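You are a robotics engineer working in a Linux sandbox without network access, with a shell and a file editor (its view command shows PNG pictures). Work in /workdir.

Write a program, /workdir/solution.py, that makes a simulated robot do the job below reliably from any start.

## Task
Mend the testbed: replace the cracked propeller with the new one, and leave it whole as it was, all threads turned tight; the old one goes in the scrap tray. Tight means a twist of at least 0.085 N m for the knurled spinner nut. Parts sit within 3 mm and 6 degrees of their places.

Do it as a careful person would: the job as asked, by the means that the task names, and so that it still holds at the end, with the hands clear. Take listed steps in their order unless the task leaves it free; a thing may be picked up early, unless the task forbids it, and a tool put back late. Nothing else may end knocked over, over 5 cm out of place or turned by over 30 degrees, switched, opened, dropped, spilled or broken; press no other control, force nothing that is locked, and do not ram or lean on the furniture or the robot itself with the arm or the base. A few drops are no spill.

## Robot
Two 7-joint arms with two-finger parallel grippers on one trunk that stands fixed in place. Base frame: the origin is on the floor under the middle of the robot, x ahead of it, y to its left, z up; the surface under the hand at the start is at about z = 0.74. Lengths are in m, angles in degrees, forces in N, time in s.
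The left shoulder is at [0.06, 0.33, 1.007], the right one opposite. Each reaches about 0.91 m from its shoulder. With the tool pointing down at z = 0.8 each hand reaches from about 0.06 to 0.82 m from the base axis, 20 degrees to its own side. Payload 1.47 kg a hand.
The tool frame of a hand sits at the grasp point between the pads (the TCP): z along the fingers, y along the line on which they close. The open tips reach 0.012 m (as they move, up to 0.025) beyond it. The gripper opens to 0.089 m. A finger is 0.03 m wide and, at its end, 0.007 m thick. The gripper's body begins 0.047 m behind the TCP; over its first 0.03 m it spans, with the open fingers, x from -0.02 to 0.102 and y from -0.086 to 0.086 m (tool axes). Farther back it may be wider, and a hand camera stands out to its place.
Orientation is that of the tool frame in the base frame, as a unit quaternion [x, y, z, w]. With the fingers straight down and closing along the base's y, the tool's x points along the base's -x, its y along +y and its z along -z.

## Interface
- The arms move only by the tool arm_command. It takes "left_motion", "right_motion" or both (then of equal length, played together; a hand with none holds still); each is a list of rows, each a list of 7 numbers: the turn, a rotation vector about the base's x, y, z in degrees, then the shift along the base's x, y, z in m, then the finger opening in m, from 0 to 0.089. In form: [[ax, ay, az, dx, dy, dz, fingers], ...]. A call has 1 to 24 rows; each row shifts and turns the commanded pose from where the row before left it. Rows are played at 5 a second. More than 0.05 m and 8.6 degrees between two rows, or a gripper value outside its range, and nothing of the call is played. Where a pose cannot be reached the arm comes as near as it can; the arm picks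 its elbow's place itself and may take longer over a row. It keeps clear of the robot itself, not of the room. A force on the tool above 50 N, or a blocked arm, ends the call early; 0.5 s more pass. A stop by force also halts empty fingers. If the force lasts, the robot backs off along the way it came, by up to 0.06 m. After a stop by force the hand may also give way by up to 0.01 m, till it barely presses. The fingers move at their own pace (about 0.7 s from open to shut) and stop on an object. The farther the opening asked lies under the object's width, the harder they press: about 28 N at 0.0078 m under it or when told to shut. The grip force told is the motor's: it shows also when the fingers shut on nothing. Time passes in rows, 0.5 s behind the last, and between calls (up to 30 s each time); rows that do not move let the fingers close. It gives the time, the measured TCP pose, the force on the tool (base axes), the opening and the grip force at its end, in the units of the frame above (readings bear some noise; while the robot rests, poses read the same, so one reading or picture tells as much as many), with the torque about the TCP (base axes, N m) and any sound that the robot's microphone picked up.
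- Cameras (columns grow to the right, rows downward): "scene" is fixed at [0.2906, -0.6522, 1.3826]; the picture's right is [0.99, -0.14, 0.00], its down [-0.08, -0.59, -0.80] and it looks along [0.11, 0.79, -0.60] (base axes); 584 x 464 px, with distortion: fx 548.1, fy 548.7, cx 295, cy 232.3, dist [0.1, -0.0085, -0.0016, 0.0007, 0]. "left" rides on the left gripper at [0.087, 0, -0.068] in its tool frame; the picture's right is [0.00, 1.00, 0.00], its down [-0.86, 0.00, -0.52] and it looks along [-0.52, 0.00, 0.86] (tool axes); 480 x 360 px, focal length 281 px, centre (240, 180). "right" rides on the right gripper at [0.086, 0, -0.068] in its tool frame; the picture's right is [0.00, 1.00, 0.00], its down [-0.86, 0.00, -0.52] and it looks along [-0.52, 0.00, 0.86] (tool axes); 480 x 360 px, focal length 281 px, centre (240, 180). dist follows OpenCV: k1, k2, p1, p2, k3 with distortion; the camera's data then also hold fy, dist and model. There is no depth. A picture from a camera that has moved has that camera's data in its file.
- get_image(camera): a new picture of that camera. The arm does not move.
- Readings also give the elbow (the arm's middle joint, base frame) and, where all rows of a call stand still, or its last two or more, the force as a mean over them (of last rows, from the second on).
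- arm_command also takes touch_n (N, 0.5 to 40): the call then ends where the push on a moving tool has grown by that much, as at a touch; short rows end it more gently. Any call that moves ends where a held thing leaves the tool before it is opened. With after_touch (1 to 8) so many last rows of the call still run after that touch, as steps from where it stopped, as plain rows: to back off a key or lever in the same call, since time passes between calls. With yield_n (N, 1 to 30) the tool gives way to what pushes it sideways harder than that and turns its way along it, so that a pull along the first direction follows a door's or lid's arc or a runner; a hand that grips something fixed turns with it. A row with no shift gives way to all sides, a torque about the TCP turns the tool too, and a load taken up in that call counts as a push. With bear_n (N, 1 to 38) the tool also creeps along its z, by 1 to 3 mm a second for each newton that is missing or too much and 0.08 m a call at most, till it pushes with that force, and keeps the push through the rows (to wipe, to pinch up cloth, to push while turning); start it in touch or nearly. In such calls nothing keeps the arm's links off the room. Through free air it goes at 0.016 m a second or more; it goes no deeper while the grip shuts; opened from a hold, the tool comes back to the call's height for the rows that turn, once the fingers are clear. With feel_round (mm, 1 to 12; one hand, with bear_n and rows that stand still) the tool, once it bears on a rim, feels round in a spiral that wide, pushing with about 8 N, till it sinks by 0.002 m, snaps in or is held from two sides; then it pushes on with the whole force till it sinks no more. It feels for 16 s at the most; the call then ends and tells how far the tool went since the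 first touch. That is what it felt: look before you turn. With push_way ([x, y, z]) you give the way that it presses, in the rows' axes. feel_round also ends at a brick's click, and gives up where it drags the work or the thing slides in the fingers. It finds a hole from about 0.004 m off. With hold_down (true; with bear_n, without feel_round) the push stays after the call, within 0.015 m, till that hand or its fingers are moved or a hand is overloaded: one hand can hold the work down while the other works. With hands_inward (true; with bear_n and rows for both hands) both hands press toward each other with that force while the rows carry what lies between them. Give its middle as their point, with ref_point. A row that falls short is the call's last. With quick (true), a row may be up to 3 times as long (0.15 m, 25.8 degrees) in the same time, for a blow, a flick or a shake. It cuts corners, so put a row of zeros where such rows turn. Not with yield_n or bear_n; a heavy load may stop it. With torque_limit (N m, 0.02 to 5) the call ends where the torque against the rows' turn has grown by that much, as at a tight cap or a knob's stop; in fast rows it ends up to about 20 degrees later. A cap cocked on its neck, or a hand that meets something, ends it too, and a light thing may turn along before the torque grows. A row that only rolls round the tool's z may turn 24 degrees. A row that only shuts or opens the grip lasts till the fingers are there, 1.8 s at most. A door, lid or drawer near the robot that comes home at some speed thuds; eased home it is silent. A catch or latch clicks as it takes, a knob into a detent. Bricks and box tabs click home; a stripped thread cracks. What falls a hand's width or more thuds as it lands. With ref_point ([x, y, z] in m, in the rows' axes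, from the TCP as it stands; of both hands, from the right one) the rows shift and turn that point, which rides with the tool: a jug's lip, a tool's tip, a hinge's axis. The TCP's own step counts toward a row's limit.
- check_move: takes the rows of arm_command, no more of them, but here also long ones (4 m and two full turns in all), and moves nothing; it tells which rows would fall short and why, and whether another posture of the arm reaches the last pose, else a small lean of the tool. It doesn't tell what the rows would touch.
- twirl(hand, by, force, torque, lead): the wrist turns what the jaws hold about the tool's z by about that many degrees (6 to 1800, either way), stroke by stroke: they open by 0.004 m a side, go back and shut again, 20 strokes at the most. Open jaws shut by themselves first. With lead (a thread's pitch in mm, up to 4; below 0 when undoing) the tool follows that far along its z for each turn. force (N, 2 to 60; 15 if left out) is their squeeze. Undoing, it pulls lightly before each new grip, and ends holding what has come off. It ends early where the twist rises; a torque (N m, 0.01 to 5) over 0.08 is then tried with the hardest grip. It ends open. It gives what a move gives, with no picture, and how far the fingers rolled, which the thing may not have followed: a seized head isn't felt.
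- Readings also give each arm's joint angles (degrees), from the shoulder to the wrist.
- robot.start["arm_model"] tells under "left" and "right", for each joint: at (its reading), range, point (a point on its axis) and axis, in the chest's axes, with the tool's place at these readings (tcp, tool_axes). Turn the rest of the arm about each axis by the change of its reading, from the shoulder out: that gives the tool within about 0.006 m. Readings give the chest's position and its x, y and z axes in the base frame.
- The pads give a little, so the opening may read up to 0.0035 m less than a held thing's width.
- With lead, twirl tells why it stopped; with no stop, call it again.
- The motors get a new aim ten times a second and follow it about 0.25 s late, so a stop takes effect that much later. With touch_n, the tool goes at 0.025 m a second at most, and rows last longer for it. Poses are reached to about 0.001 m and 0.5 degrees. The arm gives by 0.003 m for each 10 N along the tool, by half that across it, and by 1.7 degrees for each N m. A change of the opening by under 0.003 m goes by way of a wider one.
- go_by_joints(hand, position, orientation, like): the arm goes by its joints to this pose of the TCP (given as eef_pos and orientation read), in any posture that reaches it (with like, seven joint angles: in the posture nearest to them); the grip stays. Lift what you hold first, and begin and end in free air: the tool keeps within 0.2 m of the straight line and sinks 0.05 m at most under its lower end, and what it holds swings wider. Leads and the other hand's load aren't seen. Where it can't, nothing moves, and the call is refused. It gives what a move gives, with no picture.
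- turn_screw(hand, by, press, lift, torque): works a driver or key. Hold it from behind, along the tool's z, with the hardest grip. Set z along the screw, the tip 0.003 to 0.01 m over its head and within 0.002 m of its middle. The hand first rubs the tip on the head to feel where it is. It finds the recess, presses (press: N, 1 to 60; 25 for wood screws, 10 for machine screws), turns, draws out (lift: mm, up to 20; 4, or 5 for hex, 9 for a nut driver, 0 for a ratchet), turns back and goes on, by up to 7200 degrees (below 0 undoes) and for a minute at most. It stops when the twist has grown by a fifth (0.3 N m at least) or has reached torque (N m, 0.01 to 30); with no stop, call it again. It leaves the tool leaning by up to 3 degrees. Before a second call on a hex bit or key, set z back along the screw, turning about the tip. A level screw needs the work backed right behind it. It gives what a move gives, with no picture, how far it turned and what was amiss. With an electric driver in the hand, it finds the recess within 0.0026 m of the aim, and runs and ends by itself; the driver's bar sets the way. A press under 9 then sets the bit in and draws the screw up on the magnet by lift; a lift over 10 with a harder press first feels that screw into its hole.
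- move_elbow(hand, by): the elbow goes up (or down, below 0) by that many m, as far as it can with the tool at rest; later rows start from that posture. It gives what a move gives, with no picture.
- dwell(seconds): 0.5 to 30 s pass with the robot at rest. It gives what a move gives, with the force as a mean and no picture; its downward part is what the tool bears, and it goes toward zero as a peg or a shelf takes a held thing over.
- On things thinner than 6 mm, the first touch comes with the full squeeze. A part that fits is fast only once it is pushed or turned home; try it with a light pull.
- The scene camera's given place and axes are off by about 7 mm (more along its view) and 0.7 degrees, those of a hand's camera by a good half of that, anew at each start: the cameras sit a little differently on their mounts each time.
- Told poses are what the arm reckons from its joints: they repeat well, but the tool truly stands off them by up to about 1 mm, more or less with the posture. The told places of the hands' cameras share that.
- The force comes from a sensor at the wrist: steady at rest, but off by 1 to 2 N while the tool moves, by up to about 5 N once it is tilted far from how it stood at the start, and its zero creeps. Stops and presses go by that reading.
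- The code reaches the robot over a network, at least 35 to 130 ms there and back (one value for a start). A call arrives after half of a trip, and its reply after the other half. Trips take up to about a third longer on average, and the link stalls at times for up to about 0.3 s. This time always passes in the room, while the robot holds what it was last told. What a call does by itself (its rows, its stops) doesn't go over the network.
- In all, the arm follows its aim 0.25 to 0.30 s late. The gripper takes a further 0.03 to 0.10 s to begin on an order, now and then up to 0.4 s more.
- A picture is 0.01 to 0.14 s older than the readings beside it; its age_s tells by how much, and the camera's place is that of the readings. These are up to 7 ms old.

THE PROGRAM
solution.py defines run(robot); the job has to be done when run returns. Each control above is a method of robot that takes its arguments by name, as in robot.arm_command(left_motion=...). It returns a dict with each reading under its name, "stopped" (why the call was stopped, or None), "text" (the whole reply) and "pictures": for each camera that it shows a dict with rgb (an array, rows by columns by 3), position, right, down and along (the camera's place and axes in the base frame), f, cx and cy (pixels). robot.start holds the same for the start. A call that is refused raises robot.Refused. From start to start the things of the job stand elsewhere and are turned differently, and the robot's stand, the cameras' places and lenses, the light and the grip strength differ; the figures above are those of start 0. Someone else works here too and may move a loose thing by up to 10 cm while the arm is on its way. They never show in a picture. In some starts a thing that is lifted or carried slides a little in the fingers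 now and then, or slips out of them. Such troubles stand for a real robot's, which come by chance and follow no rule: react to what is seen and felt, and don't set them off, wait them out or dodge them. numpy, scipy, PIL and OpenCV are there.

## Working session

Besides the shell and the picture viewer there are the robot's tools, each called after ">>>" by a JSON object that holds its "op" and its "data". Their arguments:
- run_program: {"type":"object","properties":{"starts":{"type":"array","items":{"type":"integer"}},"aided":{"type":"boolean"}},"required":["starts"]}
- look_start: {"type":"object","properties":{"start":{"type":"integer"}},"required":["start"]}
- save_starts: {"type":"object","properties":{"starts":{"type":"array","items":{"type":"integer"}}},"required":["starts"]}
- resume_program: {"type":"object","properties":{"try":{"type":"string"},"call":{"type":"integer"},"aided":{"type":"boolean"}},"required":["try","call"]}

Start 0 reads:
clock: 0.0
left_eef_pos: [0.3463, 0.1827, 1.1048]
left_orientation: [0.0, 1.0, 0.0, 0.0]
left_ft_force: [0.0, 0.0, 0.0]
left_ft_torque: [0.0, 0.0, 0.0]
left_grip_width: 0.0888
left_grasp_force: 0.1
left_joint angles: [62.6, -33.7, -24.4, 121.5, -13.2, 89.7, -138.1]
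left_elbow: [0.023, 0.4491, 1.2769]
right_eef_pos: [0.3751, -0.113, 1.1209]
right_orientation: [0.0, 1.0, 0.0, 0.0]
right_ft_force: [0.0, 0.0, 0.0]
right_ft_torque: [0.0, 0.0, 0.0]
right_grip_width: 0.0888
right_grasp_force: 0.1
right_joint angles: [55.6, -18.5, -16.9, 109.5, -5.3, 88.3, -140.3]
right_elbow: [0.0469, -0.3761, 1.3011]
chest position: [0.0, 0.0001, 1.007]
chest axes: [[1.0, 0.0004, 0.0], [-0.0004, 1.0, 0.0], [0.0, 0.0, 1.0]]
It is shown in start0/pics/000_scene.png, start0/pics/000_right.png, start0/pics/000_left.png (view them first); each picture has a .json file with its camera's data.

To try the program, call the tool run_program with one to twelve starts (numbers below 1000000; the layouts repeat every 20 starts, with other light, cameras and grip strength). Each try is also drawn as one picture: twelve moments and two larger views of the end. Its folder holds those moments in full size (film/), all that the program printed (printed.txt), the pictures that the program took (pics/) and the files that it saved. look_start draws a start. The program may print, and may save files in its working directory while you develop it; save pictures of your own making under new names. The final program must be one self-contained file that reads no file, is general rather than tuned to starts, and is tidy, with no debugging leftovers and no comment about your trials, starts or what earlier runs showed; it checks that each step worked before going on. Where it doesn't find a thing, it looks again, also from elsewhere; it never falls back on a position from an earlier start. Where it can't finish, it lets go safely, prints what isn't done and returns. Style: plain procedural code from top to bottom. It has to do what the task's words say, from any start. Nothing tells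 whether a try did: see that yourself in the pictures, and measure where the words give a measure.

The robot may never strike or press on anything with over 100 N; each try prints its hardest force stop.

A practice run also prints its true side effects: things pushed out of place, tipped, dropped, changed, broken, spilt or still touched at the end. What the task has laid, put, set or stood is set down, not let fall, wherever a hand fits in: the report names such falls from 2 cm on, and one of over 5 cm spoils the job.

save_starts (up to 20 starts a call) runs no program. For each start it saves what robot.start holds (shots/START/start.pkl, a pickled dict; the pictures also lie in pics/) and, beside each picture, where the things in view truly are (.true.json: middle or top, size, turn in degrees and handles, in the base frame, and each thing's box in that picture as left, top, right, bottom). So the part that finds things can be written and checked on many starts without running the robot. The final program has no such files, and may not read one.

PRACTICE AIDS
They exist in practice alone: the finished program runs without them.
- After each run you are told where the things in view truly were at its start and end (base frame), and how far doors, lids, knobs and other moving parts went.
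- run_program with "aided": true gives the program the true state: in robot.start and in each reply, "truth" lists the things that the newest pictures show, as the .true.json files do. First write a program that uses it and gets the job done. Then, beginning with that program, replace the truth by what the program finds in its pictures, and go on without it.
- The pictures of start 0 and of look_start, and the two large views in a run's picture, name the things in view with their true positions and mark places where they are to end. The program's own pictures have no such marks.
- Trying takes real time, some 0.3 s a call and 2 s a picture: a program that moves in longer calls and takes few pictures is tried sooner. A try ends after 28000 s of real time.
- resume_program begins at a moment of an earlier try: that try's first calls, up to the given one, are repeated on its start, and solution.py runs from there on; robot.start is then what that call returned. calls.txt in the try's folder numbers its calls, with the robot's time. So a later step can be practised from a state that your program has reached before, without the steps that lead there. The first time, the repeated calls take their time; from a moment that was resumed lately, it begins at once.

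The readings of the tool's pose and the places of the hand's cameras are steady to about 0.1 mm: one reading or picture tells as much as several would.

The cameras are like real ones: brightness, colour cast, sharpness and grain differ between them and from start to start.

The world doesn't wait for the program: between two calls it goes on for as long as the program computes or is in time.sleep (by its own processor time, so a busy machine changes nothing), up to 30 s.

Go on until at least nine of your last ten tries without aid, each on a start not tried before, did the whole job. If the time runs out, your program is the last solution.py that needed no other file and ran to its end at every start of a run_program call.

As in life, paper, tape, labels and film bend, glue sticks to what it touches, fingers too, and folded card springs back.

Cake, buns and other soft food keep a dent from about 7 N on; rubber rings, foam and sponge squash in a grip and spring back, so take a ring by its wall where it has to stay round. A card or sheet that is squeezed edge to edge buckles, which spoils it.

```bash
cd /workdir; ls -laR . | head -50; cat start0/pics/*.json; nproc; free -g; python3 --version
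```

```text
.:
total 16
drwxr-xr-x  4 agent agent 4096 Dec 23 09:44 .
drwxr-xr-x 22 root  root  4096 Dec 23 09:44 ..
drwxr-xr-x  2 agent agent 4096 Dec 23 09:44 pics
drwxr-xr-x  3 agent agent 4096 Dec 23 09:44 start0

./pics:
total 8
drwxr-xr-x 2 agent agent 4096 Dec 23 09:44 .
drwxr-xr-x 4 agent agent 4096 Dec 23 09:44 ..

./start0:
total 12
drwxr-xr-x 3 agent agent 4096 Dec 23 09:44 .
drwxr-xr-x 4 agent agent 4096 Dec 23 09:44 ..
drwxr-xr-x 2 agent agent 4096 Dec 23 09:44 pics

./start0/pics:
total 844
drwxr-xr-x 2 agent agent   4096 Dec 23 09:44 .
drwxr-xr-x 3 agent agent   4096 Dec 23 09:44 ..
-rw-r--r-- 1 agent agent    194 Jan  1  1970 000_left.json
-rw-r--r-- 1 agent agent 223949 Jan  1  1970 000_left.png
-rw-r--r-- 1 agent agent    197 Jan  1  1970 000_right.json
-rw-r--r-- 1 agent agent 252092 Jan  1  1970 000_right.png
-rw-r--r-- 1 agent agent    275 Jan  1  1970 000_scene.json
-rw-r--r-- 1 agent agent 363264 Jan  1  1970 000_scene.png
{"position": [0.26, 0.183, 1.1723], "right": [-0.0013, 1.0, -0.0029], "down": [0.8559, 0.0027, 0.5172], "along": [0.5172, -0.0017, -0.8559], "f": 281.4, "cx": 240.0, "cy": 180.0, "age_s": 0.026}{"position": [0.2885, -0.1124, 1.189], "right": [-0.0005, 1.0, -0.0022], "down": [0.8561, 0.0016, 0.5168], "along": [0.5168, -0.0017, -0.8561], "f": 281.4, "cx": 240.0, "cy": 180.0, "age_s": 0.042}{"position": [0.2906, -0.6522, 1.3826], "right": [0.9901, -0.1403, 0.0], "down": [-0.0842, -0.5943, -0.7998], "along": [0.1122, 0.7919, -0.6003], "f": 548.1, "cx": 295.0, "cy": 232.3, "fy": 548.7, "dist": [0.1, -0.0085, -0.0016, 0.0007, 0], "model": "radial", "age_s": 0.076}2
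               total        used        free      shared  buff/cache   available
Mem:               3           0           3           0           0           3
Swap:              0           0           0
Python 3.13.15
```

View /workdir/start0/pics/000_scene.png

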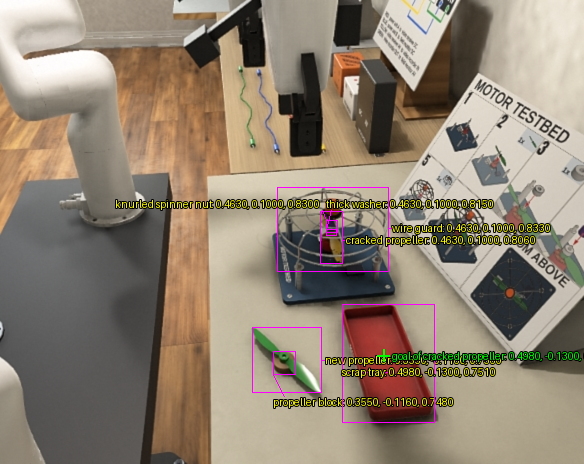

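View /workdir/start0/pics/000_right.png

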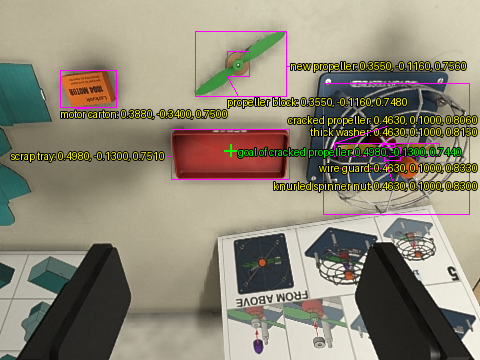

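View /workdir/start0/pics/000_left.png

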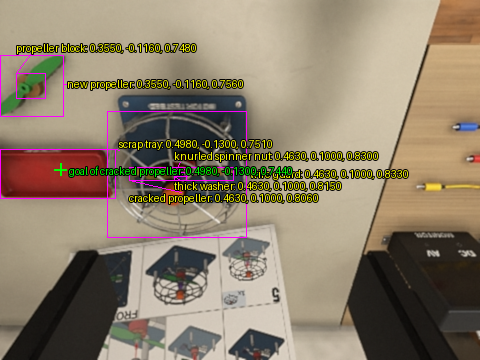

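>>> {"op": "save_starts", "data": {"starts": [0,1,2,3,4,5,6,7,8,9,10,11,12,13,14,15,16,17,18,19]}}

```text
shots/0: start.pkl, pics/000_scene.true.json, pics/000_right.true.json, pics/000_left.true.json
shots/1: start.pkl, pics/000_scene.true.json, pics/000_right.true.json, pics/000_left.true.json
shots/2: start.pkl, pics/000_scene.true.json, pics/000_right.true.json, pics/000_left.true.json
shots/3: start.pkl, pics/000_scene.true.json, pics/000_right.true.json, pics/000_left.true.json
shots/4: start.pkl, pics/000_scene.true.json, pics/000_right.true.json, pics/000_left.true.json
shots/5: start.pkl, pics/000_scene.true.json, pics/000_right.true.json, pics/000_left.true.json
shots/6: start.pkl, pics/000_scene.true.json, pics/000_right.true.json, pics/000_left.true.json
shots/7: start.pkl, pics/000_scene.true.json, pics/000_right.true.json, pics/000_left.true.json
shots/8: start.pkl, pics/000_scene.true.json, pics/000_right.true.json, pics/000_left.true.json
shots/9: start.pkl, pics/000_scene.true.json, pics/000_right.true.json, pics/000_left.true.json
shots/10: start.pkl, pics/000_scene.true.json, pics/000_right.true.json, pics/000_left.true.json
shots/11: start.pkl, pics/000_scene.true.json, pics/000_right.true.json, pics/000_left.true.json
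shots/12: start.pkl, pics/000_scene.true.json, pics/000_right.true.json, pics/000_left.true.json
shots/13: start.pkl, pics/000_scene.true.json, pics/000_right.true.json, pics/000_left.true.json
shots/14: start.pkl, pics/000_scene.true.json, pics/000_right.true.json, pics/000_left.true.json
shots/15: start.pkl, pics/000_scene.true.json, pics/000_right.true.json, pics/000_left.true.json
shots/16: start.pkl, pics/000_scene.true.json, pics/000_right.true.json, pics/000_left.true.json
shots/17: start.pkl, pics/000_scene.true.json, pics/000_right.true.json, pics/000_left.true.json
shots/18: start.pkl, pics/000_scene.true.json, pics/000_right.true.json, pics/000_left.true.json
shots/19: start.pkl, pics/000_scene.true.json, pics/000_right.true.json, pics/000_left.true.json
```

```bash
cd /workdir; ls shots/0 shots/0/pics; cat shots/0/pics/000_scene.true.json; echo; cat shots/0/pics/000_right.true.json; python3 -c "
import pickle
d=pickle.load(open('shots/0/start.pkl','rb'))
for k,v in d.items():
    if k=='pictures':
        for c,p in v.items(): print(c,{a:(b if a!='rgb' else b.shape) for a,b in p.items()})
    else: print(k,v)
"
```

```text
shots/0:
pics
start.pkl

shots/0/pics:
000_left.json
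000_left.png
000_left.true.json
000_right.json
000_right.png
000_right.true.json
000_scene.json
000_scene.png
000_scene.true.json
{"time_s": 0.0, "things": [{"name": "new propeller", "centre": [0.355, -0.116, 0.756], "size": [0.152, 0.021, 0.009], "yaw": -57.0, "tilt": 0, "foot_top_z": [0.752, 0.761], "box": [252, 327, 321, 392]}, {"name": "thick washer", "centre": [0.463, 0.1, 0.815], "size": [0.018, 0.018, 0.008], "yaw": -90.0, "tilt": 0, "foot_top_z": [0.811, 0.819], "box": [326, 229, 336, 235]}, {"name": "wire guard", "centre": [0.463, 0.1, 0.833], "size": [0.188, 0.188, 0.082], "yaw": -90.0, "tilt": 0, "foot_top_z": [0.792, 0.874], "box": [277, 187, 388, 271]}, {"name": "knurled spinner nut", "centre": [0.463, 0.1, 0.83], "size": [0.018, 0.018, 0.022], "yaw": -90.0, "tilt": 0, "foot_top_z": [0.819, 0.841], "box": [326, 220, 337, 232]}, {"name": "cracked propeller", "centre": [0.463, 0.1, 0.806], "size": [0.152, 0.021, 0.009], "yaw": -90.0, "tilt": 0, "foot_top_z": [0.802, 0.811], "box": [320, 211, 342, 263]}, {"name": "scrap", "top": [0.498, -0.13, 0.744], "size": [0.184, 0.079], "yaw": -90.0}, {"name": "propeller block", "centre": [0.355, -0.116, 0.748], "size": [0.032, 0.032, 0.017], "yaw": -57.0, "tilt": 0, "foot_top_z": [0.74, 0.757], "box": [273, 351, 295, 374]}, {"name": "scrap tray", "centre": [0.498, -0.13, 0.751], "size": [0.19, 0.085, 0.022], "yaw": -90.0, "tilt": 0, "foot_top_z": [0.74, 0.762], "box": [342, 304, 434, 422]}, {"name": "motor carton", "centre": [0.388, -0.34, 0.75], "size": [0.062, 0.044, 0.02], "yaw": -84.0, "tilt": 0, "foot_top_z": [0.74, 0.76]}]}
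{"time_s": 0.0, "things": [{"name": "new propeller", "centre": [0.355, -0.116, 0.756], "size": [0.152, 0.021, 0.009], "yaw": -57.0, "tilt": 0, "foot_top_z": [0.752, 0.761], "box": [195, 31, 286, 96]}, {"name": "thick washer", "centre": [0.463, 0.1, 0.815], "size": [0.018, 0.018, 0.008], "yaw": -90.0, "tilt": 0, "foot_top_z": [0.811, 0.819], "box": [382, 144, 394, 156]}, {"name": "wire guard", "centre": [0.463, 0.1, 0.833], "size": [0.188, 0.188, 0.082], "yaw": -90.0, "tilt": 0, "foot_top_z": [0.792, 0.874], "box": [323, 83, 469, 214]}, {"name": "knurled spinner nut", "centre": [0.463, 0.1, 0.83], "size": [0.018, 0.018, 0.022], "yaw": -90.0, "tilt": 0, "foot_top_z": [0.819, 0.841], "box": [384, 147, 400, 160]}, {"name": "cracked propeller", "centre": [0.463, 0.1, 0.806], "size": [0.152, 0.021, 0.009], "yaw": -90.0, "tilt": 0, "foot_top_z": [0.802, 0.811], "box": [334, 143, 439, 156]}, {"name": "scrap", "top": [0.498, -0.13, 0.744], "size": [0.184, 0.079], "yaw": -90.0}, {"name": "propeller block", "centre": [0.355, -0.116, 0.748], "size": [0.032, 0.032, 0.017], "yaw": -57.0, "tilt": 0, "foot_top_z": [0.74, 0.757], "box": [227, 51, 249, 76]}, {"name": "scrap tray", "centre": [0.498, -0.13, 0.751], "size": [0.19, 0.085, 0.022], "yaw": -90.0, "tilt": 0, "foot_top_z": [0.74, 0.762], "box": [171, 129, 289, 179]}, {"name": "motor carton", "centre": [0.388, -0.34, 0.75], "size": [0.062, 0.044, 0.02], "yaw": -84.0, "tilt": 0, "foot_top_z": [0.74, 0.76], "box": [60, 70, 116, 107]}]}stopped None
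text clock: 0.0
left_eef_pos: [0.3463, 0.1827, 1.1048]
left_orientation: [0.0, 1.0, 0.0, 0.0]
left_ft_force: [0.0, 0.0, 0.0]
left_ft_torque: [0.0, 0.0, 0.0]
left_grip_width: 0.0888
left_grasp_force: 0.1
left_joint angles: [62.6, -33.7, -24.4, 121.5, -13.2, 89.7, -138.1]
left_elbow: [0.023, 0.4491, 1.2769]
right_eef_pos: [0.3751, -0.113, 1.1209]
right_orientation: [0.0, 1.0, 0.0, 0.0]
right_ft_force: [0.0, 0.0, 0.0]
right_ft_torque: [0.0, 0.0, 0.0]
right_grip_width: 0.0888
right_grasp_force: 0.1
right_joint angles: [55.6, -18.5, -16.9, 109.5, -5.3, 88.3, -140.3]
right_elbow: [0.0469, -0.3761, 1.3011]
chest position: [0.0, 0.0001, 1.007]
chest axes: [[1.0, 0.0004, 0.0], [-0.0004, 1.0, 0.0], [0.0, 0.0, 1.0]]
clock 0.0
left_eef_pos [0.3463, 0.1827, 1.1048]
left_orientation [0.0, 1.0, 0.0, 0.0]
left_ft_force [0.0, 0.0, 0.0]
left_ft_torque [0.0, 0.0, 0.0]
left_grip_width 0.0888
left_grasp_force 0.1
left_joint angles [62.6, -33.7, -24.4, 121.5, -13.2, 89.7, -138.1]
left_elbow [0.023, 0.4491, 1.2769]
right_eef_pos [0.3751, -0.113, 1.1209]
right_orientation [0.0, 1.0, 0.0, 0.0]
right_ft_force [0.0, 0.0, 0.0]
right_ft_torque [0.0, 0.0, 0.0]
right_grip_width 0.0888
right_grasp_force 0.1
right_joint angles [55.6, -18.5, -16.9, 109.5, -5.3, 88.3, -140.3]
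right_elbow [0.0469, -0.3761, 1.3011]
chest position [0.0, 0.0001, 1.007]
chest axes [[1.0, 0.0004, 0.0], [-0.0004, 1.0, 0.0], [0.0, 0.0, 1.0]]
scene {'position': array([ 0.2906, -0.6522,  1.3826]), 'right': array([ 0.9901, -0.1403,  0.    ]), 'down': array([-0.0842, -0.5943, -0.7998]), 'along': array([ 0.1122,  0.7919, -0.6003]), 'f': 548.1, 'cx': 295.0, 'cy': 232.3, 'fy': 548.7, 'dist': array([ 0.1   , -0.0085, -0.0016,  0.0007,  0.    ]), 'model': 'radial', 'age_s': 0.076, 'rgb': (464, 584, 3)}
right {'position': array([ 0.2885, -0.1124,  1.189 ]), 'right': array([-5.0e-04,  1.0e+00, -2.2e-03]), 'down': array([0.8561, 0.0016, 0.5168]), 'along': array([ 0.5168, -0.0017, -0.8561]), 'f': 281.4, 'cx': 240.0, 'cy': 180.0, 'age_s': 0.042, 'rgb': (360, 480, 3)}
left {'position': array([0.26  , 0.183 , 1.1723]), 'right': array([-0.0013,  1.    , -0.0029]), 'down': array([0.8559, 0.0027, 0.5172]), 'along': array([ 0.5172, -0.0017, -0.8559]), 'f': 281.4, 'cx': 240.0, 'cy': 180.0, 'age_s': 0.026, 'rgb': (360, 480, 3)}
arm_model {'left': {'at': [62.57, -33.68, -24.45, 121.47, -13.24, 89.75, -138.09], 'range': [[-175.0, 175.0], [-116.0, 118.0], [-175.0, 175.0], [-3.0, 181.0], [-175.0, 175.0], [-95.0, 178.0], [-175.0, 175.0]], 'point': [[0.06, 0.33, 0.0], [0.06, 0.33, 0.0], [-0.0149, 0.4742, 0.2438], [0.0228, 0.4489, 0.2703], [0.2898, 0.2332, 0.3444], [0.2898, 0.2332, 0.3444], [0.3464, 0.1824, 0.2475]], 'axis': [[0.0, 0.0, -1.0], [0.8875, 0.4607, 0.0], [0.2555, -0.4922, -0.8322], [0.6493, 0.7251, -0.2295], [-0.7443, 0.6678, 0.0039], [0.6678, 0.7443, -0.0004], [-0.0001, 0.0006, 1.0]], 'slides': [False, False, False, False, False, False, False], 'tcp': [0.3464, 0.1823, 0.0977], 'tool_axes': [[-1.0, -0.0002, -0.0001], [-0.0002, 1.0, -0.0006], [0.0001, -0.0006, -1.0]]}, 'right': {'at':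 [55.64, -18.53, -16.94, 109.47, -5.3, 88.34, -140.29], 'range': [[-175.0, 175.0], [-116.0, 118.0], [-175.0, 175.0], [-3.0, 181.0], [-175.0, 175.0], [-95.0, 178.0], [-175.0, 175.0]], 'point': [[0.06, -0.33, 0.0], [0.06, -0.33, 0.0], [0.0075, -0.4069, 0.2778], [0.047, -0.3762, 0.2938], [0.3167, -0.1616, 0.3608], [0.3167, -0.1616, 0.3608], [0.3752, -0.1131, 0.2638]], 'axis': [[0.0, 0.0, 1.0], [-0.8255, 0.5643, 0.0], [-0.1793, -0.2623, 0.9482], [-0.6338, 0.7679, 0.0926], [0.7692, 0.6384, -0.0295], [-0.6387, 0.7695, 0.0003], [-0.0005, -0.0001, -1.0]], 'slides': [False, False, False, False, False, False, False], 'tcp': [0.3751, -0.1131, 0.114], 'tool_axes': [[-1.0, 0.0004, 0.0005], [0.0004, 1.0, -0.0001], [-0.0005, -0.0001, -1.0]]}}
```

```bash
cd /workdir; python3 -c "
import json,glob
for s in range(20):
    seen={}
    for c in ['scene','right','left']:
        for t in json.load(open(f'shots/{s}/pics/000_{c}.true.json'))['things']:
            seen.setdefault(t['name'],t)
    print('---',s)
    for n,t in seen.items():
        print('  ',n,t.get('centre',t.get('top')),t['size'],t['yaw'],t.get('foot_top_z'))
"
python3 -c "
import pickle,numpy as np
from PIL import Image
for cam in ['scene','right','left']:
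    ims=[pickle.load(open(f'/workdir/shots/{s}/start.pkl','rb'))['pictures'][cam]['rgb'] for s in range(20)]
    print([i.shape for i in ims])
    ims=[np.array(Image.fromarray(i).resize((480,int(480*ims[0].shape[0]/ims[0].shape[1])))) for i in ims]
    M=np.vstack([np.hstack(ims[r*4:r*4+4]) for r in range(5)])
    Image.fromarray(M).save(f'/tmp/m_{cam}.png')
"
```

```text
--- 0
   new propeller [0.355, -0.116, 0.756] [0.152, 0.021, 0.009] -57.0 [0.752, 0.761]
   thick washer [0.463, 0.1, 0.815] [0.018, 0.018, 0.008] -90.0 [0.811, 0.819]
   wire guard [0.463, 0.1, 0.833] [0.188, 0.188, 0.082] -90.0 [0.792, 0.874]
   knurled spinner nut [0.463, 0.1, 0.83] [0.018, 0.018, 0.022] -90.0 [0.819, 0.841]
   cracked propeller [0.463, 0.1, 0.806] [0.152, 0.021, 0.009] -90.0 [0.802, 0.811]
   scrap [0.498, -0.13, 0.744] [0.184, 0.079] -90.0 None
   propeller block [0.355, -0.116, 0.748] [0.032, 0.032, 0.017] -57.0 [0.74, 0.757]
   scrap tray [0.498, -0.13, 0.751] [0.19, 0.085, 0.022] -90.0 [0.74, 0.762]
   motor carton [0.388, -0.34, 0.75] [0.062, 0.044, 0.02] -84.0 [0.74, 0.76]
--- 1
   new propeller [0.262, 0.008, 0.756] [0.152, 0.021, 0.009] -65.0 [0.752, 0.761]
   thick washer [0.413, 0.15, 0.815] [0.018, 0.018, 0.008] -90.0 [0.811, 0.819]
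   wire guard [0.413, 0.15, 0.833] [0.188, 0.188, 0.082] -90.0 [0.792, 0.874]
   knurled spinner nut [0.413, 0.15, 0.83] [0.018, 0.018, 0.022] -90.0 [0.819, 0.841]
   cracked propeller [0.413, 0.15, 0.806] [0.152, 0.021, 0.009] -90.0 [0.802, 0.811]
   scrap [0.452, -0.017, 0.744] [0.184, 0.079] 163.0 None
   scrap tray [0.452, -0.017, 0.751] [0.19, 0.085, 0.022] 163.0 [0.74, 0.762]
   testbed leaflet [0.699, 0.056, 0.873] [0.42, 0.193, 0.265] -82.0 [0.74, 1.005]
   propeller block [0.262, 0.008, 0.748] [0.032, 0.032, 0.017] -65.0 [0.74, 0.757]
--- 2
   new propeller [0.396, -0.163, 0.756] [0.152, 0.021, 0.009] -106.0 [0.752, 0.761]
   thick washer [0.463, 0.05, 0.815] [0.018, 0.018, 0.008] -90.0 [0.811, 0.819]
   wire guard [0.463, 0.05, 0.833] [0.188, 0.188, 0.082] -90.0 [0.792, 0.874]
   knurled spinner nut [0.463, 0.05, 0.83] [0.018, 0.018, 0.022] -90.0 [0.819, 0.841]
   cracked propeller [0.463, 0.05, 0.806] [0.152, 0.021, 0.009] -90.0 [0.802, 0.811]
   scrap [0.498, -0.18, 0.744] [0.184, 0.079] -90.0 None
   propeller block [0.396, -0.163, 0.748] [0.032, 0.032, 0.017] -106.0 [0.74, 0.757]
   scrap tray [0.498, -0.18, 0.751] [0.19, 0.085, 0.022] -90.0 [0.74, 0.762]
   motor carton [0.388, -0.39, 0.75] [0.062, 0.044, 0.02] -84.0 [0.74, 0.76]
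--- 3
   new propeller [0.327, -0.001, 0.756] [0.152, 0.021, 0.009] -102.0 [0.752, 0.761]
   thick washer [0.413, 0.2, 0.815] [0.018, 0.018, 0.008] -90.0 [0.811, 0.819]
   wire guard [0.413, 0.2, 0.833] [0.188, 0.188, 0.082] -90.0 [0.792, 0.874]
   knurled spinner nut [0.413, 0.2, 0.83] [0.018, 0.018, 0.022] -90.0 [0.819, 0.841]
   cracked propeller [0.413, 0.2, 0.806] [0.152, 0.021, 0.009] -90.0 [0.802, 0.811]
   scrap [0.448, -0.03, 0.744] [0.184, 0.079] -90.0 None
   scrap tray [0.448, -0.03, 0.751] [0.19, 0.085, 0.022] -90.0 [0.74, 0.762]
   propeller block [0.327, -0.001, 0.748] [0.032, 0.032, 0.017] -102.0 [0.74, 0.757]
   testbed leaflet [0.696, 0.223, 0.873] [0.42, 0.193, 0.265] -70.0 [0.74, 1.005]
   motor carton [0.338, -0.24, 0.75] [0.062, 0.044, 0.02] -84.0 [0.74, 0.76]
--- 4
   new propeller [0.28, -0.133, 0.756] [0.152, 0.021, 0.009] -87.0 [0.752, 0.761]
   thick washer [0.413, 0.05, 0.815] [0.018, 0.018, 0.008] -90.0 [0.811, 0.819]
   wire guard [0.413, 0.05, 0.833] [0.188, 0.188, 0.082] -90.0 [0.792, 0.874]
   knurled spinner nut [0.413, 0.05, 0.83] [0.018, 0.018, 0.022] -90.0 [0.819, 0.841]
   cracked propeller [0.413, 0.05, 0.806] [0.152, 0.021, 0.009] -90.0 [0.802, 0.811]
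   scrap [0.446, -0.097, 0.744] [0.184, 0.079] 4.0 None
   propeller block [0.28, -0.133, 0.748] [0.032, 0.032, 0.017] -87.0 [0.74, 0.757]
   scrap tray [0.446, -0.097, 0.751] [0.19, 0.085, 0.022] 4.0 [0.74, 0.762]
   motor carton [0.338, -0.39, 0.75] [0.062, 0.044, 0.02] -84.0 [0.74, 0.76]
--- 5
   new propeller [0.396, -0.169, 0.756] [0.152, 0.021, 0.009] -123.0 [0.752, 0.761]
   thick washer [0.513, 0.05, 0.815] [0.018, 0.018, 0.008] -90.0 [0.811, 0.819]
   wire guard [0.513, 0.05, 0.833] [0.188, 0.188, 0.082] -90.0 [0.792, 0.874]
   knurled spinner nut [0.513, 0.05, 0.83] [0.018, 0.018, 0.022] -90.0 [0.819, 0.841]
   cracked propeller [0.513, 0.05, 0.806] [0.152, 0.021, 0.009] -90.0 [0.802, 0.811]
   scrap [0.548, -0.18, 0.744] [0.184, 0.079] -90.0 None
   propeller block [0.396, -0.169, 0.748] [0.032, 0.032, 0.017] -123.0 [0.74, 0.757]
   scrap tray [0.548, -0.18, 0.751] [0.19, 0.085, 0.022] -90.0 [0.74, 0.762]
   motor carton [0.438, -0.39, 0.75] [0.062, 0.044, 0.02] -84.0 [0.74, 0.76]
[(464, 584, 3), (464, 584, 3), (464, 584, 3), (464, 584, 3), (464, 584, 3), (464, 584, 3), (464, 584, 3), (464, 584, 3), (464, 584, 3), (464, 584, 3), (464, 584, 3), (464, 584, 3), (464, 584, 3), (464, 584, 3), (464, 584, 3), (464, 584, 3), (464, 584, 3), (464, 584, 3), (464, 584, 3), (464, 584, 3)]
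[(360, 480, 3), (360, 480, 3), (360, 480, 3), (360, 480, 3), (360, 480, 3), (360, 480, 3), (360, 480, 3), (360, 480, 3), (360, 480, 3), (360, 480, 3), (360, 480, 3), (360, 480, 3), (360, 480, 3), (360, 480, 3), (360, 480, 3), (360, 480, 3), (360, 480, 3), (360, 480, 3), (360, 480, 3), (360, 480, 3)]
[(360, 480, 3), (360, 480, 3), (360, 480, 3), (360, 480, 3), (360, 480, 3), (360, 480, 3), (360, 480, 3), (360, 480, 3), (360, 480, 3), (360, 480, 3), (360, 480, 3), (360, 480, 3), (360, 480, 3), (360, 480, 3), (360, 480, 3), (360, 480, 3), (360, 480, 3), (360, 480, 3), (360, 480, 3), (360, 480, 3)]Traceback (most recent call last):
  File "<string>", line 10, in <module>
    print('  ',n,t.get('centre',t.get('top')),t['size'],t['yaw'],t.get('foot_top_z'))
                                              ~^^^^^^^^
KeyError: 'size'
```

```bash
cd /workdir; python3 -c "
import json,glob
for s in range(20):
    seen={}
    for c in ['scene','right','left']:
        for t in json.load(open(f'shots/{s}/pics/000_{c}.true.json'))['things']:
            seen.setdefault(t['name'],t)
    print('---',s)
    for n,t in seen.items():
        if n in ('thick washer','knurled spinner nut','scrap','propeller block'): continue
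        if 'size' not in t: print(t); continue
        print('  ',n,t.get('centre',t.get('top')),t['size'],t['yaw'])
"
```

```text
--- 0
   new propeller [0.355, -0.116, 0.756] [0.152, 0.021, 0.009] -57.0
   wire guard [0.463, 0.1, 0.833] [0.188, 0.188, 0.082] -90.0
   cracked propeller [0.463, 0.1, 0.806] [0.152, 0.021, 0.009] -90.0
   scrap tray [0.498, -0.13, 0.751] [0.19, 0.085, 0.022] -90.0
   motor carton [0.388, -0.34, 0.75] [0.062, 0.044, 0.02] -84.0
--- 1
   new propeller [0.262, 0.008, 0.756] [0.152, 0.021, 0.009] -65.0
   wire guard [0.413, 0.15, 0.833] [0.188, 0.188, 0.082] -90.0
   cracked propeller [0.413, 0.15, 0.806] [0.152, 0.021, 0.009] -90.0
   scrap tray [0.452, -0.017, 0.751] [0.19, 0.085, 0.022] 163.0
   testbed leaflet [0.699, 0.056, 0.873] [0.42, 0.193, 0.265] -82.0
--- 2
   new propeller [0.396, -0.163, 0.756] [0.152, 0.021, 0.009] -106.0
   wire guard [0.463, 0.05, 0.833] [0.188, 0.188, 0.082] -90.0
   cracked propeller [0.463, 0.05, 0.806] [0.152, 0.021, 0.009] -90.0
   scrap tray [0.498, -0.18, 0.751] [0.19, 0.085, 0.022] -90.0
   motor carton [0.388, -0.39, 0.75] [0.062, 0.044, 0.02] -84.0
--- 3
   new propeller [0.327, -0.001, 0.756] [0.152, 0.021, 0.009] -102.0
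   wire guard [0.413, 0.2, 0.833] [0.188, 0.188, 0.082] -90.0
   cracked propeller [0.413, 0.2, 0.806] [0.152, 0.021, 0.009] -90.0
   scrap tray [0.448, -0.03, 0.751] [0.19, 0.085, 0.022] -90.0
   testbed leaflet [0.696, 0.223, 0.873] [0.42, 0.193, 0.265] -70.0
   motor carton [0.338, -0.24, 0.75] [0.062, 0.044, 0.02] -84.0
--- 4
   new propeller [0.28, -0.133, 0.756] [0.152, 0.021, 0.009] -87.0
   wire guard [0.413, 0.05, 0.833] [0.188, 0.188, 0.082] -90.0
   cracked propeller [0.413, 0.05, 0.806] [0.152, 0.021, 0.009] -90.0
   scrap tray [0.446, -0.097, 0.751] [0.19, 0.085, 0.022] 4.0
   motor carton [0.338, -0.39, 0.75] [0.062, 0.044, 0.02] -84.0
--- 5
   new propeller [0.396, -0.169, 0.756] [0.152, 0.021, 0.009] -123.0
   wire guard [0.513, 0.05, 0.833] [0.188, 0.188, 0.082] -90.0
   cracked propeller [0.513, 0.05, 0.806] [0.152, 0.021, 0.009] -90.0
   scrap tray [0.548, -0.18, 0.751] [0.19, 0.085, 0.022] -90.0
   motor carton [0.438, -0.39, 0.75] [0.062, 0.044, 0.02] -84.0
{'name': 'teal mailer left inner wall', 'centre': [0.449, -0.499, 0.741], 'handles': [[0.449, -0.477, 0.741]], 'moves': 'turns', 'axis': [1.0, 0.0, 0.0], 'pivot': [0.449, -0.529, 0.741], 'now': -0.0, 'shut_open': [90.0, 0.0], 'box': [444, 149, 458, 168]}
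--- 6
   new propeller [0.377, -0.058, 0.756] [0.152, 0.021, 0.009] -110.0
   wire guard [0.513, 0.15, 0.833] [0.188, 0.188, 0.082] -90.0
   cracked propeller [0.513, 0.15, 0.806] [0.152, 0.021, 0.009] -90.0
   scrap tray [0.548, -0.08, 0.751] [0.19, 0.085, 0.022] -90.0
   motor carton [0.438, -0.29, 0.75] [0.062, 0.044, 0.02] -84.0
--- 7
   new propeller [0.257, -0.208, 0.756] [0.152, 0.021, 0.009] -98.0
   wire guard [0.413, 0.0, 0.833] [0.188, 0.188, 0.082] -90.0
   cracked propeller [0.413, 0.0, 0.806] [0.152, 0.021, 0.009] -90.0
   scrap tray [0.404, -0.219, 0.751] [0.19, 0.085, 0.022] -99.0
--- 8
   new propeller [0.356, -0.112, 0.756] [0.152, 0.021, 0.009] -74.0
   wire guard [0.413, 0.1, 0.833] [0.188, 0.188, 0.082] -90.0
   cracked propeller [0.413, 0.1, 0.806] [0.152, 0.021, 0.009] -90.0
   scrap tray [0.448, -0.13, 0.751] [0.19, 0.085, 0.022] -90.0
   motor carton [0.338, -0.34, 0.75] [0.062, 0.044, 0.02] -84.0
   testbed leaflet [0.728, 0.108, 0.873] [0.42, 0.193, 0.265] -79.0
--- 9
   new propeller [0.436, -0.151, 0.756] [0.152, 0.021, 0.009] -110.0
   wire guard [0.513, 0.1, 0.833] [0.188, 0.188, 0.082] -90.0
   cracked propeller [0.513, 0.1, 0.806] [0.152, 0.021, 0.009] -90.0
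   scrap tray [0.548, -0.13, 0.751] [0.19, 0.085, 0.022] -90.0
--- 10
   new propeller [0.312, -0.153, 0.756] [0.152, 0.021, 0.009] -102.0
   wire guard [0.413, 0.1, 0.833] [0.188, 0.188, 0.082] -90.0
   cracked propeller [0.413, 0.1, 0.806] [0.152, 0.021, 0.009] -90.0
   scrap tray [0.425, -0.119, 0.751] [0.19, 0.085, 0.022] -80.0
   motor carton [0.338, -0.34, 0.75] [0.062, 0.044, 0.02] -84.0
--- 11
   new propeller [0.409, -0.209, 0.756] [0.152, 0.021, 0.009] -79.0
   wire guard [0.513, 0.05, 0.833] [0.188, 0.188, 0.082] -90.0
   cracked propeller [0.513, 0.05, 0.806] [0.152, 0.021, 0.009] -90.0
   scrap tray [0.548, -0.18, 0.751] [0.19, 0.085, 0.022] -90.0
   motor carton [0.438, -0.39, 0.75] [0.062, 0.044, 0.02] -84.0
--- 12
   new propeller [0.36, -0.041, 0.756] [0.152, 0.021, 0.009] -82.0
   wire guard [0.513, 0.05, 0.833] [0.188, 0.188, 0.082] -90.0
   cracked propeller [0.513, 0.05, 0.806] [0.152, 0.021, 0.009] -90.0
   scrap tray [0.548, -0.18, 0.751] [0.19, 0.085, 0.022] -90.0
--- 13
   new propeller [0.266, -0.04, 0.756] [0.152, 0.021, 0.009] -118.0
   wire guard [0.413, 0.15, 0.833] [0.188, 0.188, 0.082] -90.0
   cracked propeller [0.413, 0.15, 0.806] [0.152, 0.021, 0.009] -90.0
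   testbed leaflet [0.679, 0.169, 0.873] [0.42, 0.193, 0.265] -86.0
   yellow plug [0.475, 0.57, 0.746] [0.013, 0.013, 0.05] 180.0
   scrap tray [0.448, -0.08, 0.751] [0.19, 0.085, 0.022] -90.0
   blue plug [0.365, 0.587, 0.746] [0.013, 0.013, 0.046] 180.0
   red plug [0.42, 0.632, 0.746] [0.013, 0.013, 0.046] 180.0
   green plug [0.31, 0.62, 0.746] [0.013, 0.013, 0.05] 180.0
   motor carton [0.338, -0.29, 0.75] [0.062, 0.044, 0.02] -84.0
--- 14
   new propeller [0.244, -0.087, 0.756] [0.152, 0.021, 0.009] -97.0
   wire guard [0.413, 0.1, 0.833] [0.188, 0.188, 0.082] -90.0
   cracked propeller [0.413, 0.1, 0.806] [0.152, 0.021, 0.009] -90.0
   scrap tray [0.448, -0.13, 0.751] [0.19, 0.085, 0.022] -90.0
   testbed leaflet [0.681, -0.003, 0.873] [0.42, 0.193, 0.265] -80.0
   motor carton [0.338, -0.34, 0.75] [0.062, 0.044, 0.02] -84.0
--- 15
   new propeller [0.394, -0.09, 0.756] [0.152, 0.021, 0.009] -73.0
   wire guard [0.463, 0.15, 0.833] [0.188, 0.188, 0.082] -90.0
   cracked propeller [0.463, 0.15, 0.806] [0.152, 0.021, 0.009] -90.0
   scrap tray [0.498, -0.08, 0.751] [0.19, 0.085, 0.022] -90.0
   motor carton [0.388, -0.29, 0.75] [0.062, 0.044, 0.02] -84.0
--- 16
   new propeller [0.334, -0.216, 0.756] [0.152, 0.021, 0.009] -84.0
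   wire guard [0.413, 0.0, 0.833] [0.188, 0.188, 0.082] -90.0
   cracked propeller [0.413, 0.0, 0.806] [0.152, 0.021, 0.009] -90.0
   scrap tray [0.448, -0.23, 0.751] [0.19, 0.085, 0.022] -90.0
   testbed leaflet [0.637, 0.014, 0.873] [0.42, 0.193, 0.265] -89.0
   motor carton [0.338, -0.44, 0.75] [0.062, 0.044, 0.02] -84.0
--- 17
   new propeller [0.346, 0.055, 0.756] [0.152, 0.021, 0.009] -103.0
   wire guard [0.513, 0.15, 0.833] [0.188, 0.188, 0.082] -90.0
   cracked propeller [0.513, 0.15, 0.806] [0.152, 0.021, 0.009] -90.0
   scrap tray [0.548, -0.08, 0.751] [0.19, 0.085, 0.022] -90.0
   motor carton [0.438, -0.29, 0.75] [0.062, 0.044, 0.02] -84.0
--- 18
   new propeller [0.454, -0.136, 0.756] [0.152, 0.021, 0.009] -121.0
   wire guard [0.563, 0.1, 0.833] [0.188, 0.188, 0.082] -90.0
   cracked propeller [0.563, 0.1, 0.806] [0.152, 0.021, 0.009] -90.0
   scrap tray [0.598, -0.13, 0.751] [0.19, 0.085, 0.022] -90.0
   motor carton [0.488, -0.34, 0.75] [0.062, 0.044, 0.02] -84.0
--- 19
   new propeller [0.344, -0.111, 0.756] [0.152, 0.021, 0.009] -107.0
   wire guard [0.463, 0.1, 0.833] [0.188, 0.188, 0.082] -90.0
   cracked propeller [0.463, 0.1, 0.806] [0.152, 0.021, 0.009] -90.0
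   scrap tray [0.466, -0.133, 0.751] [0.19, 0.085, 0.022] 110.0
   motor carton [0.388, -0.34, 0.75] [0.062, 0.044, 0.02] -84.0
```

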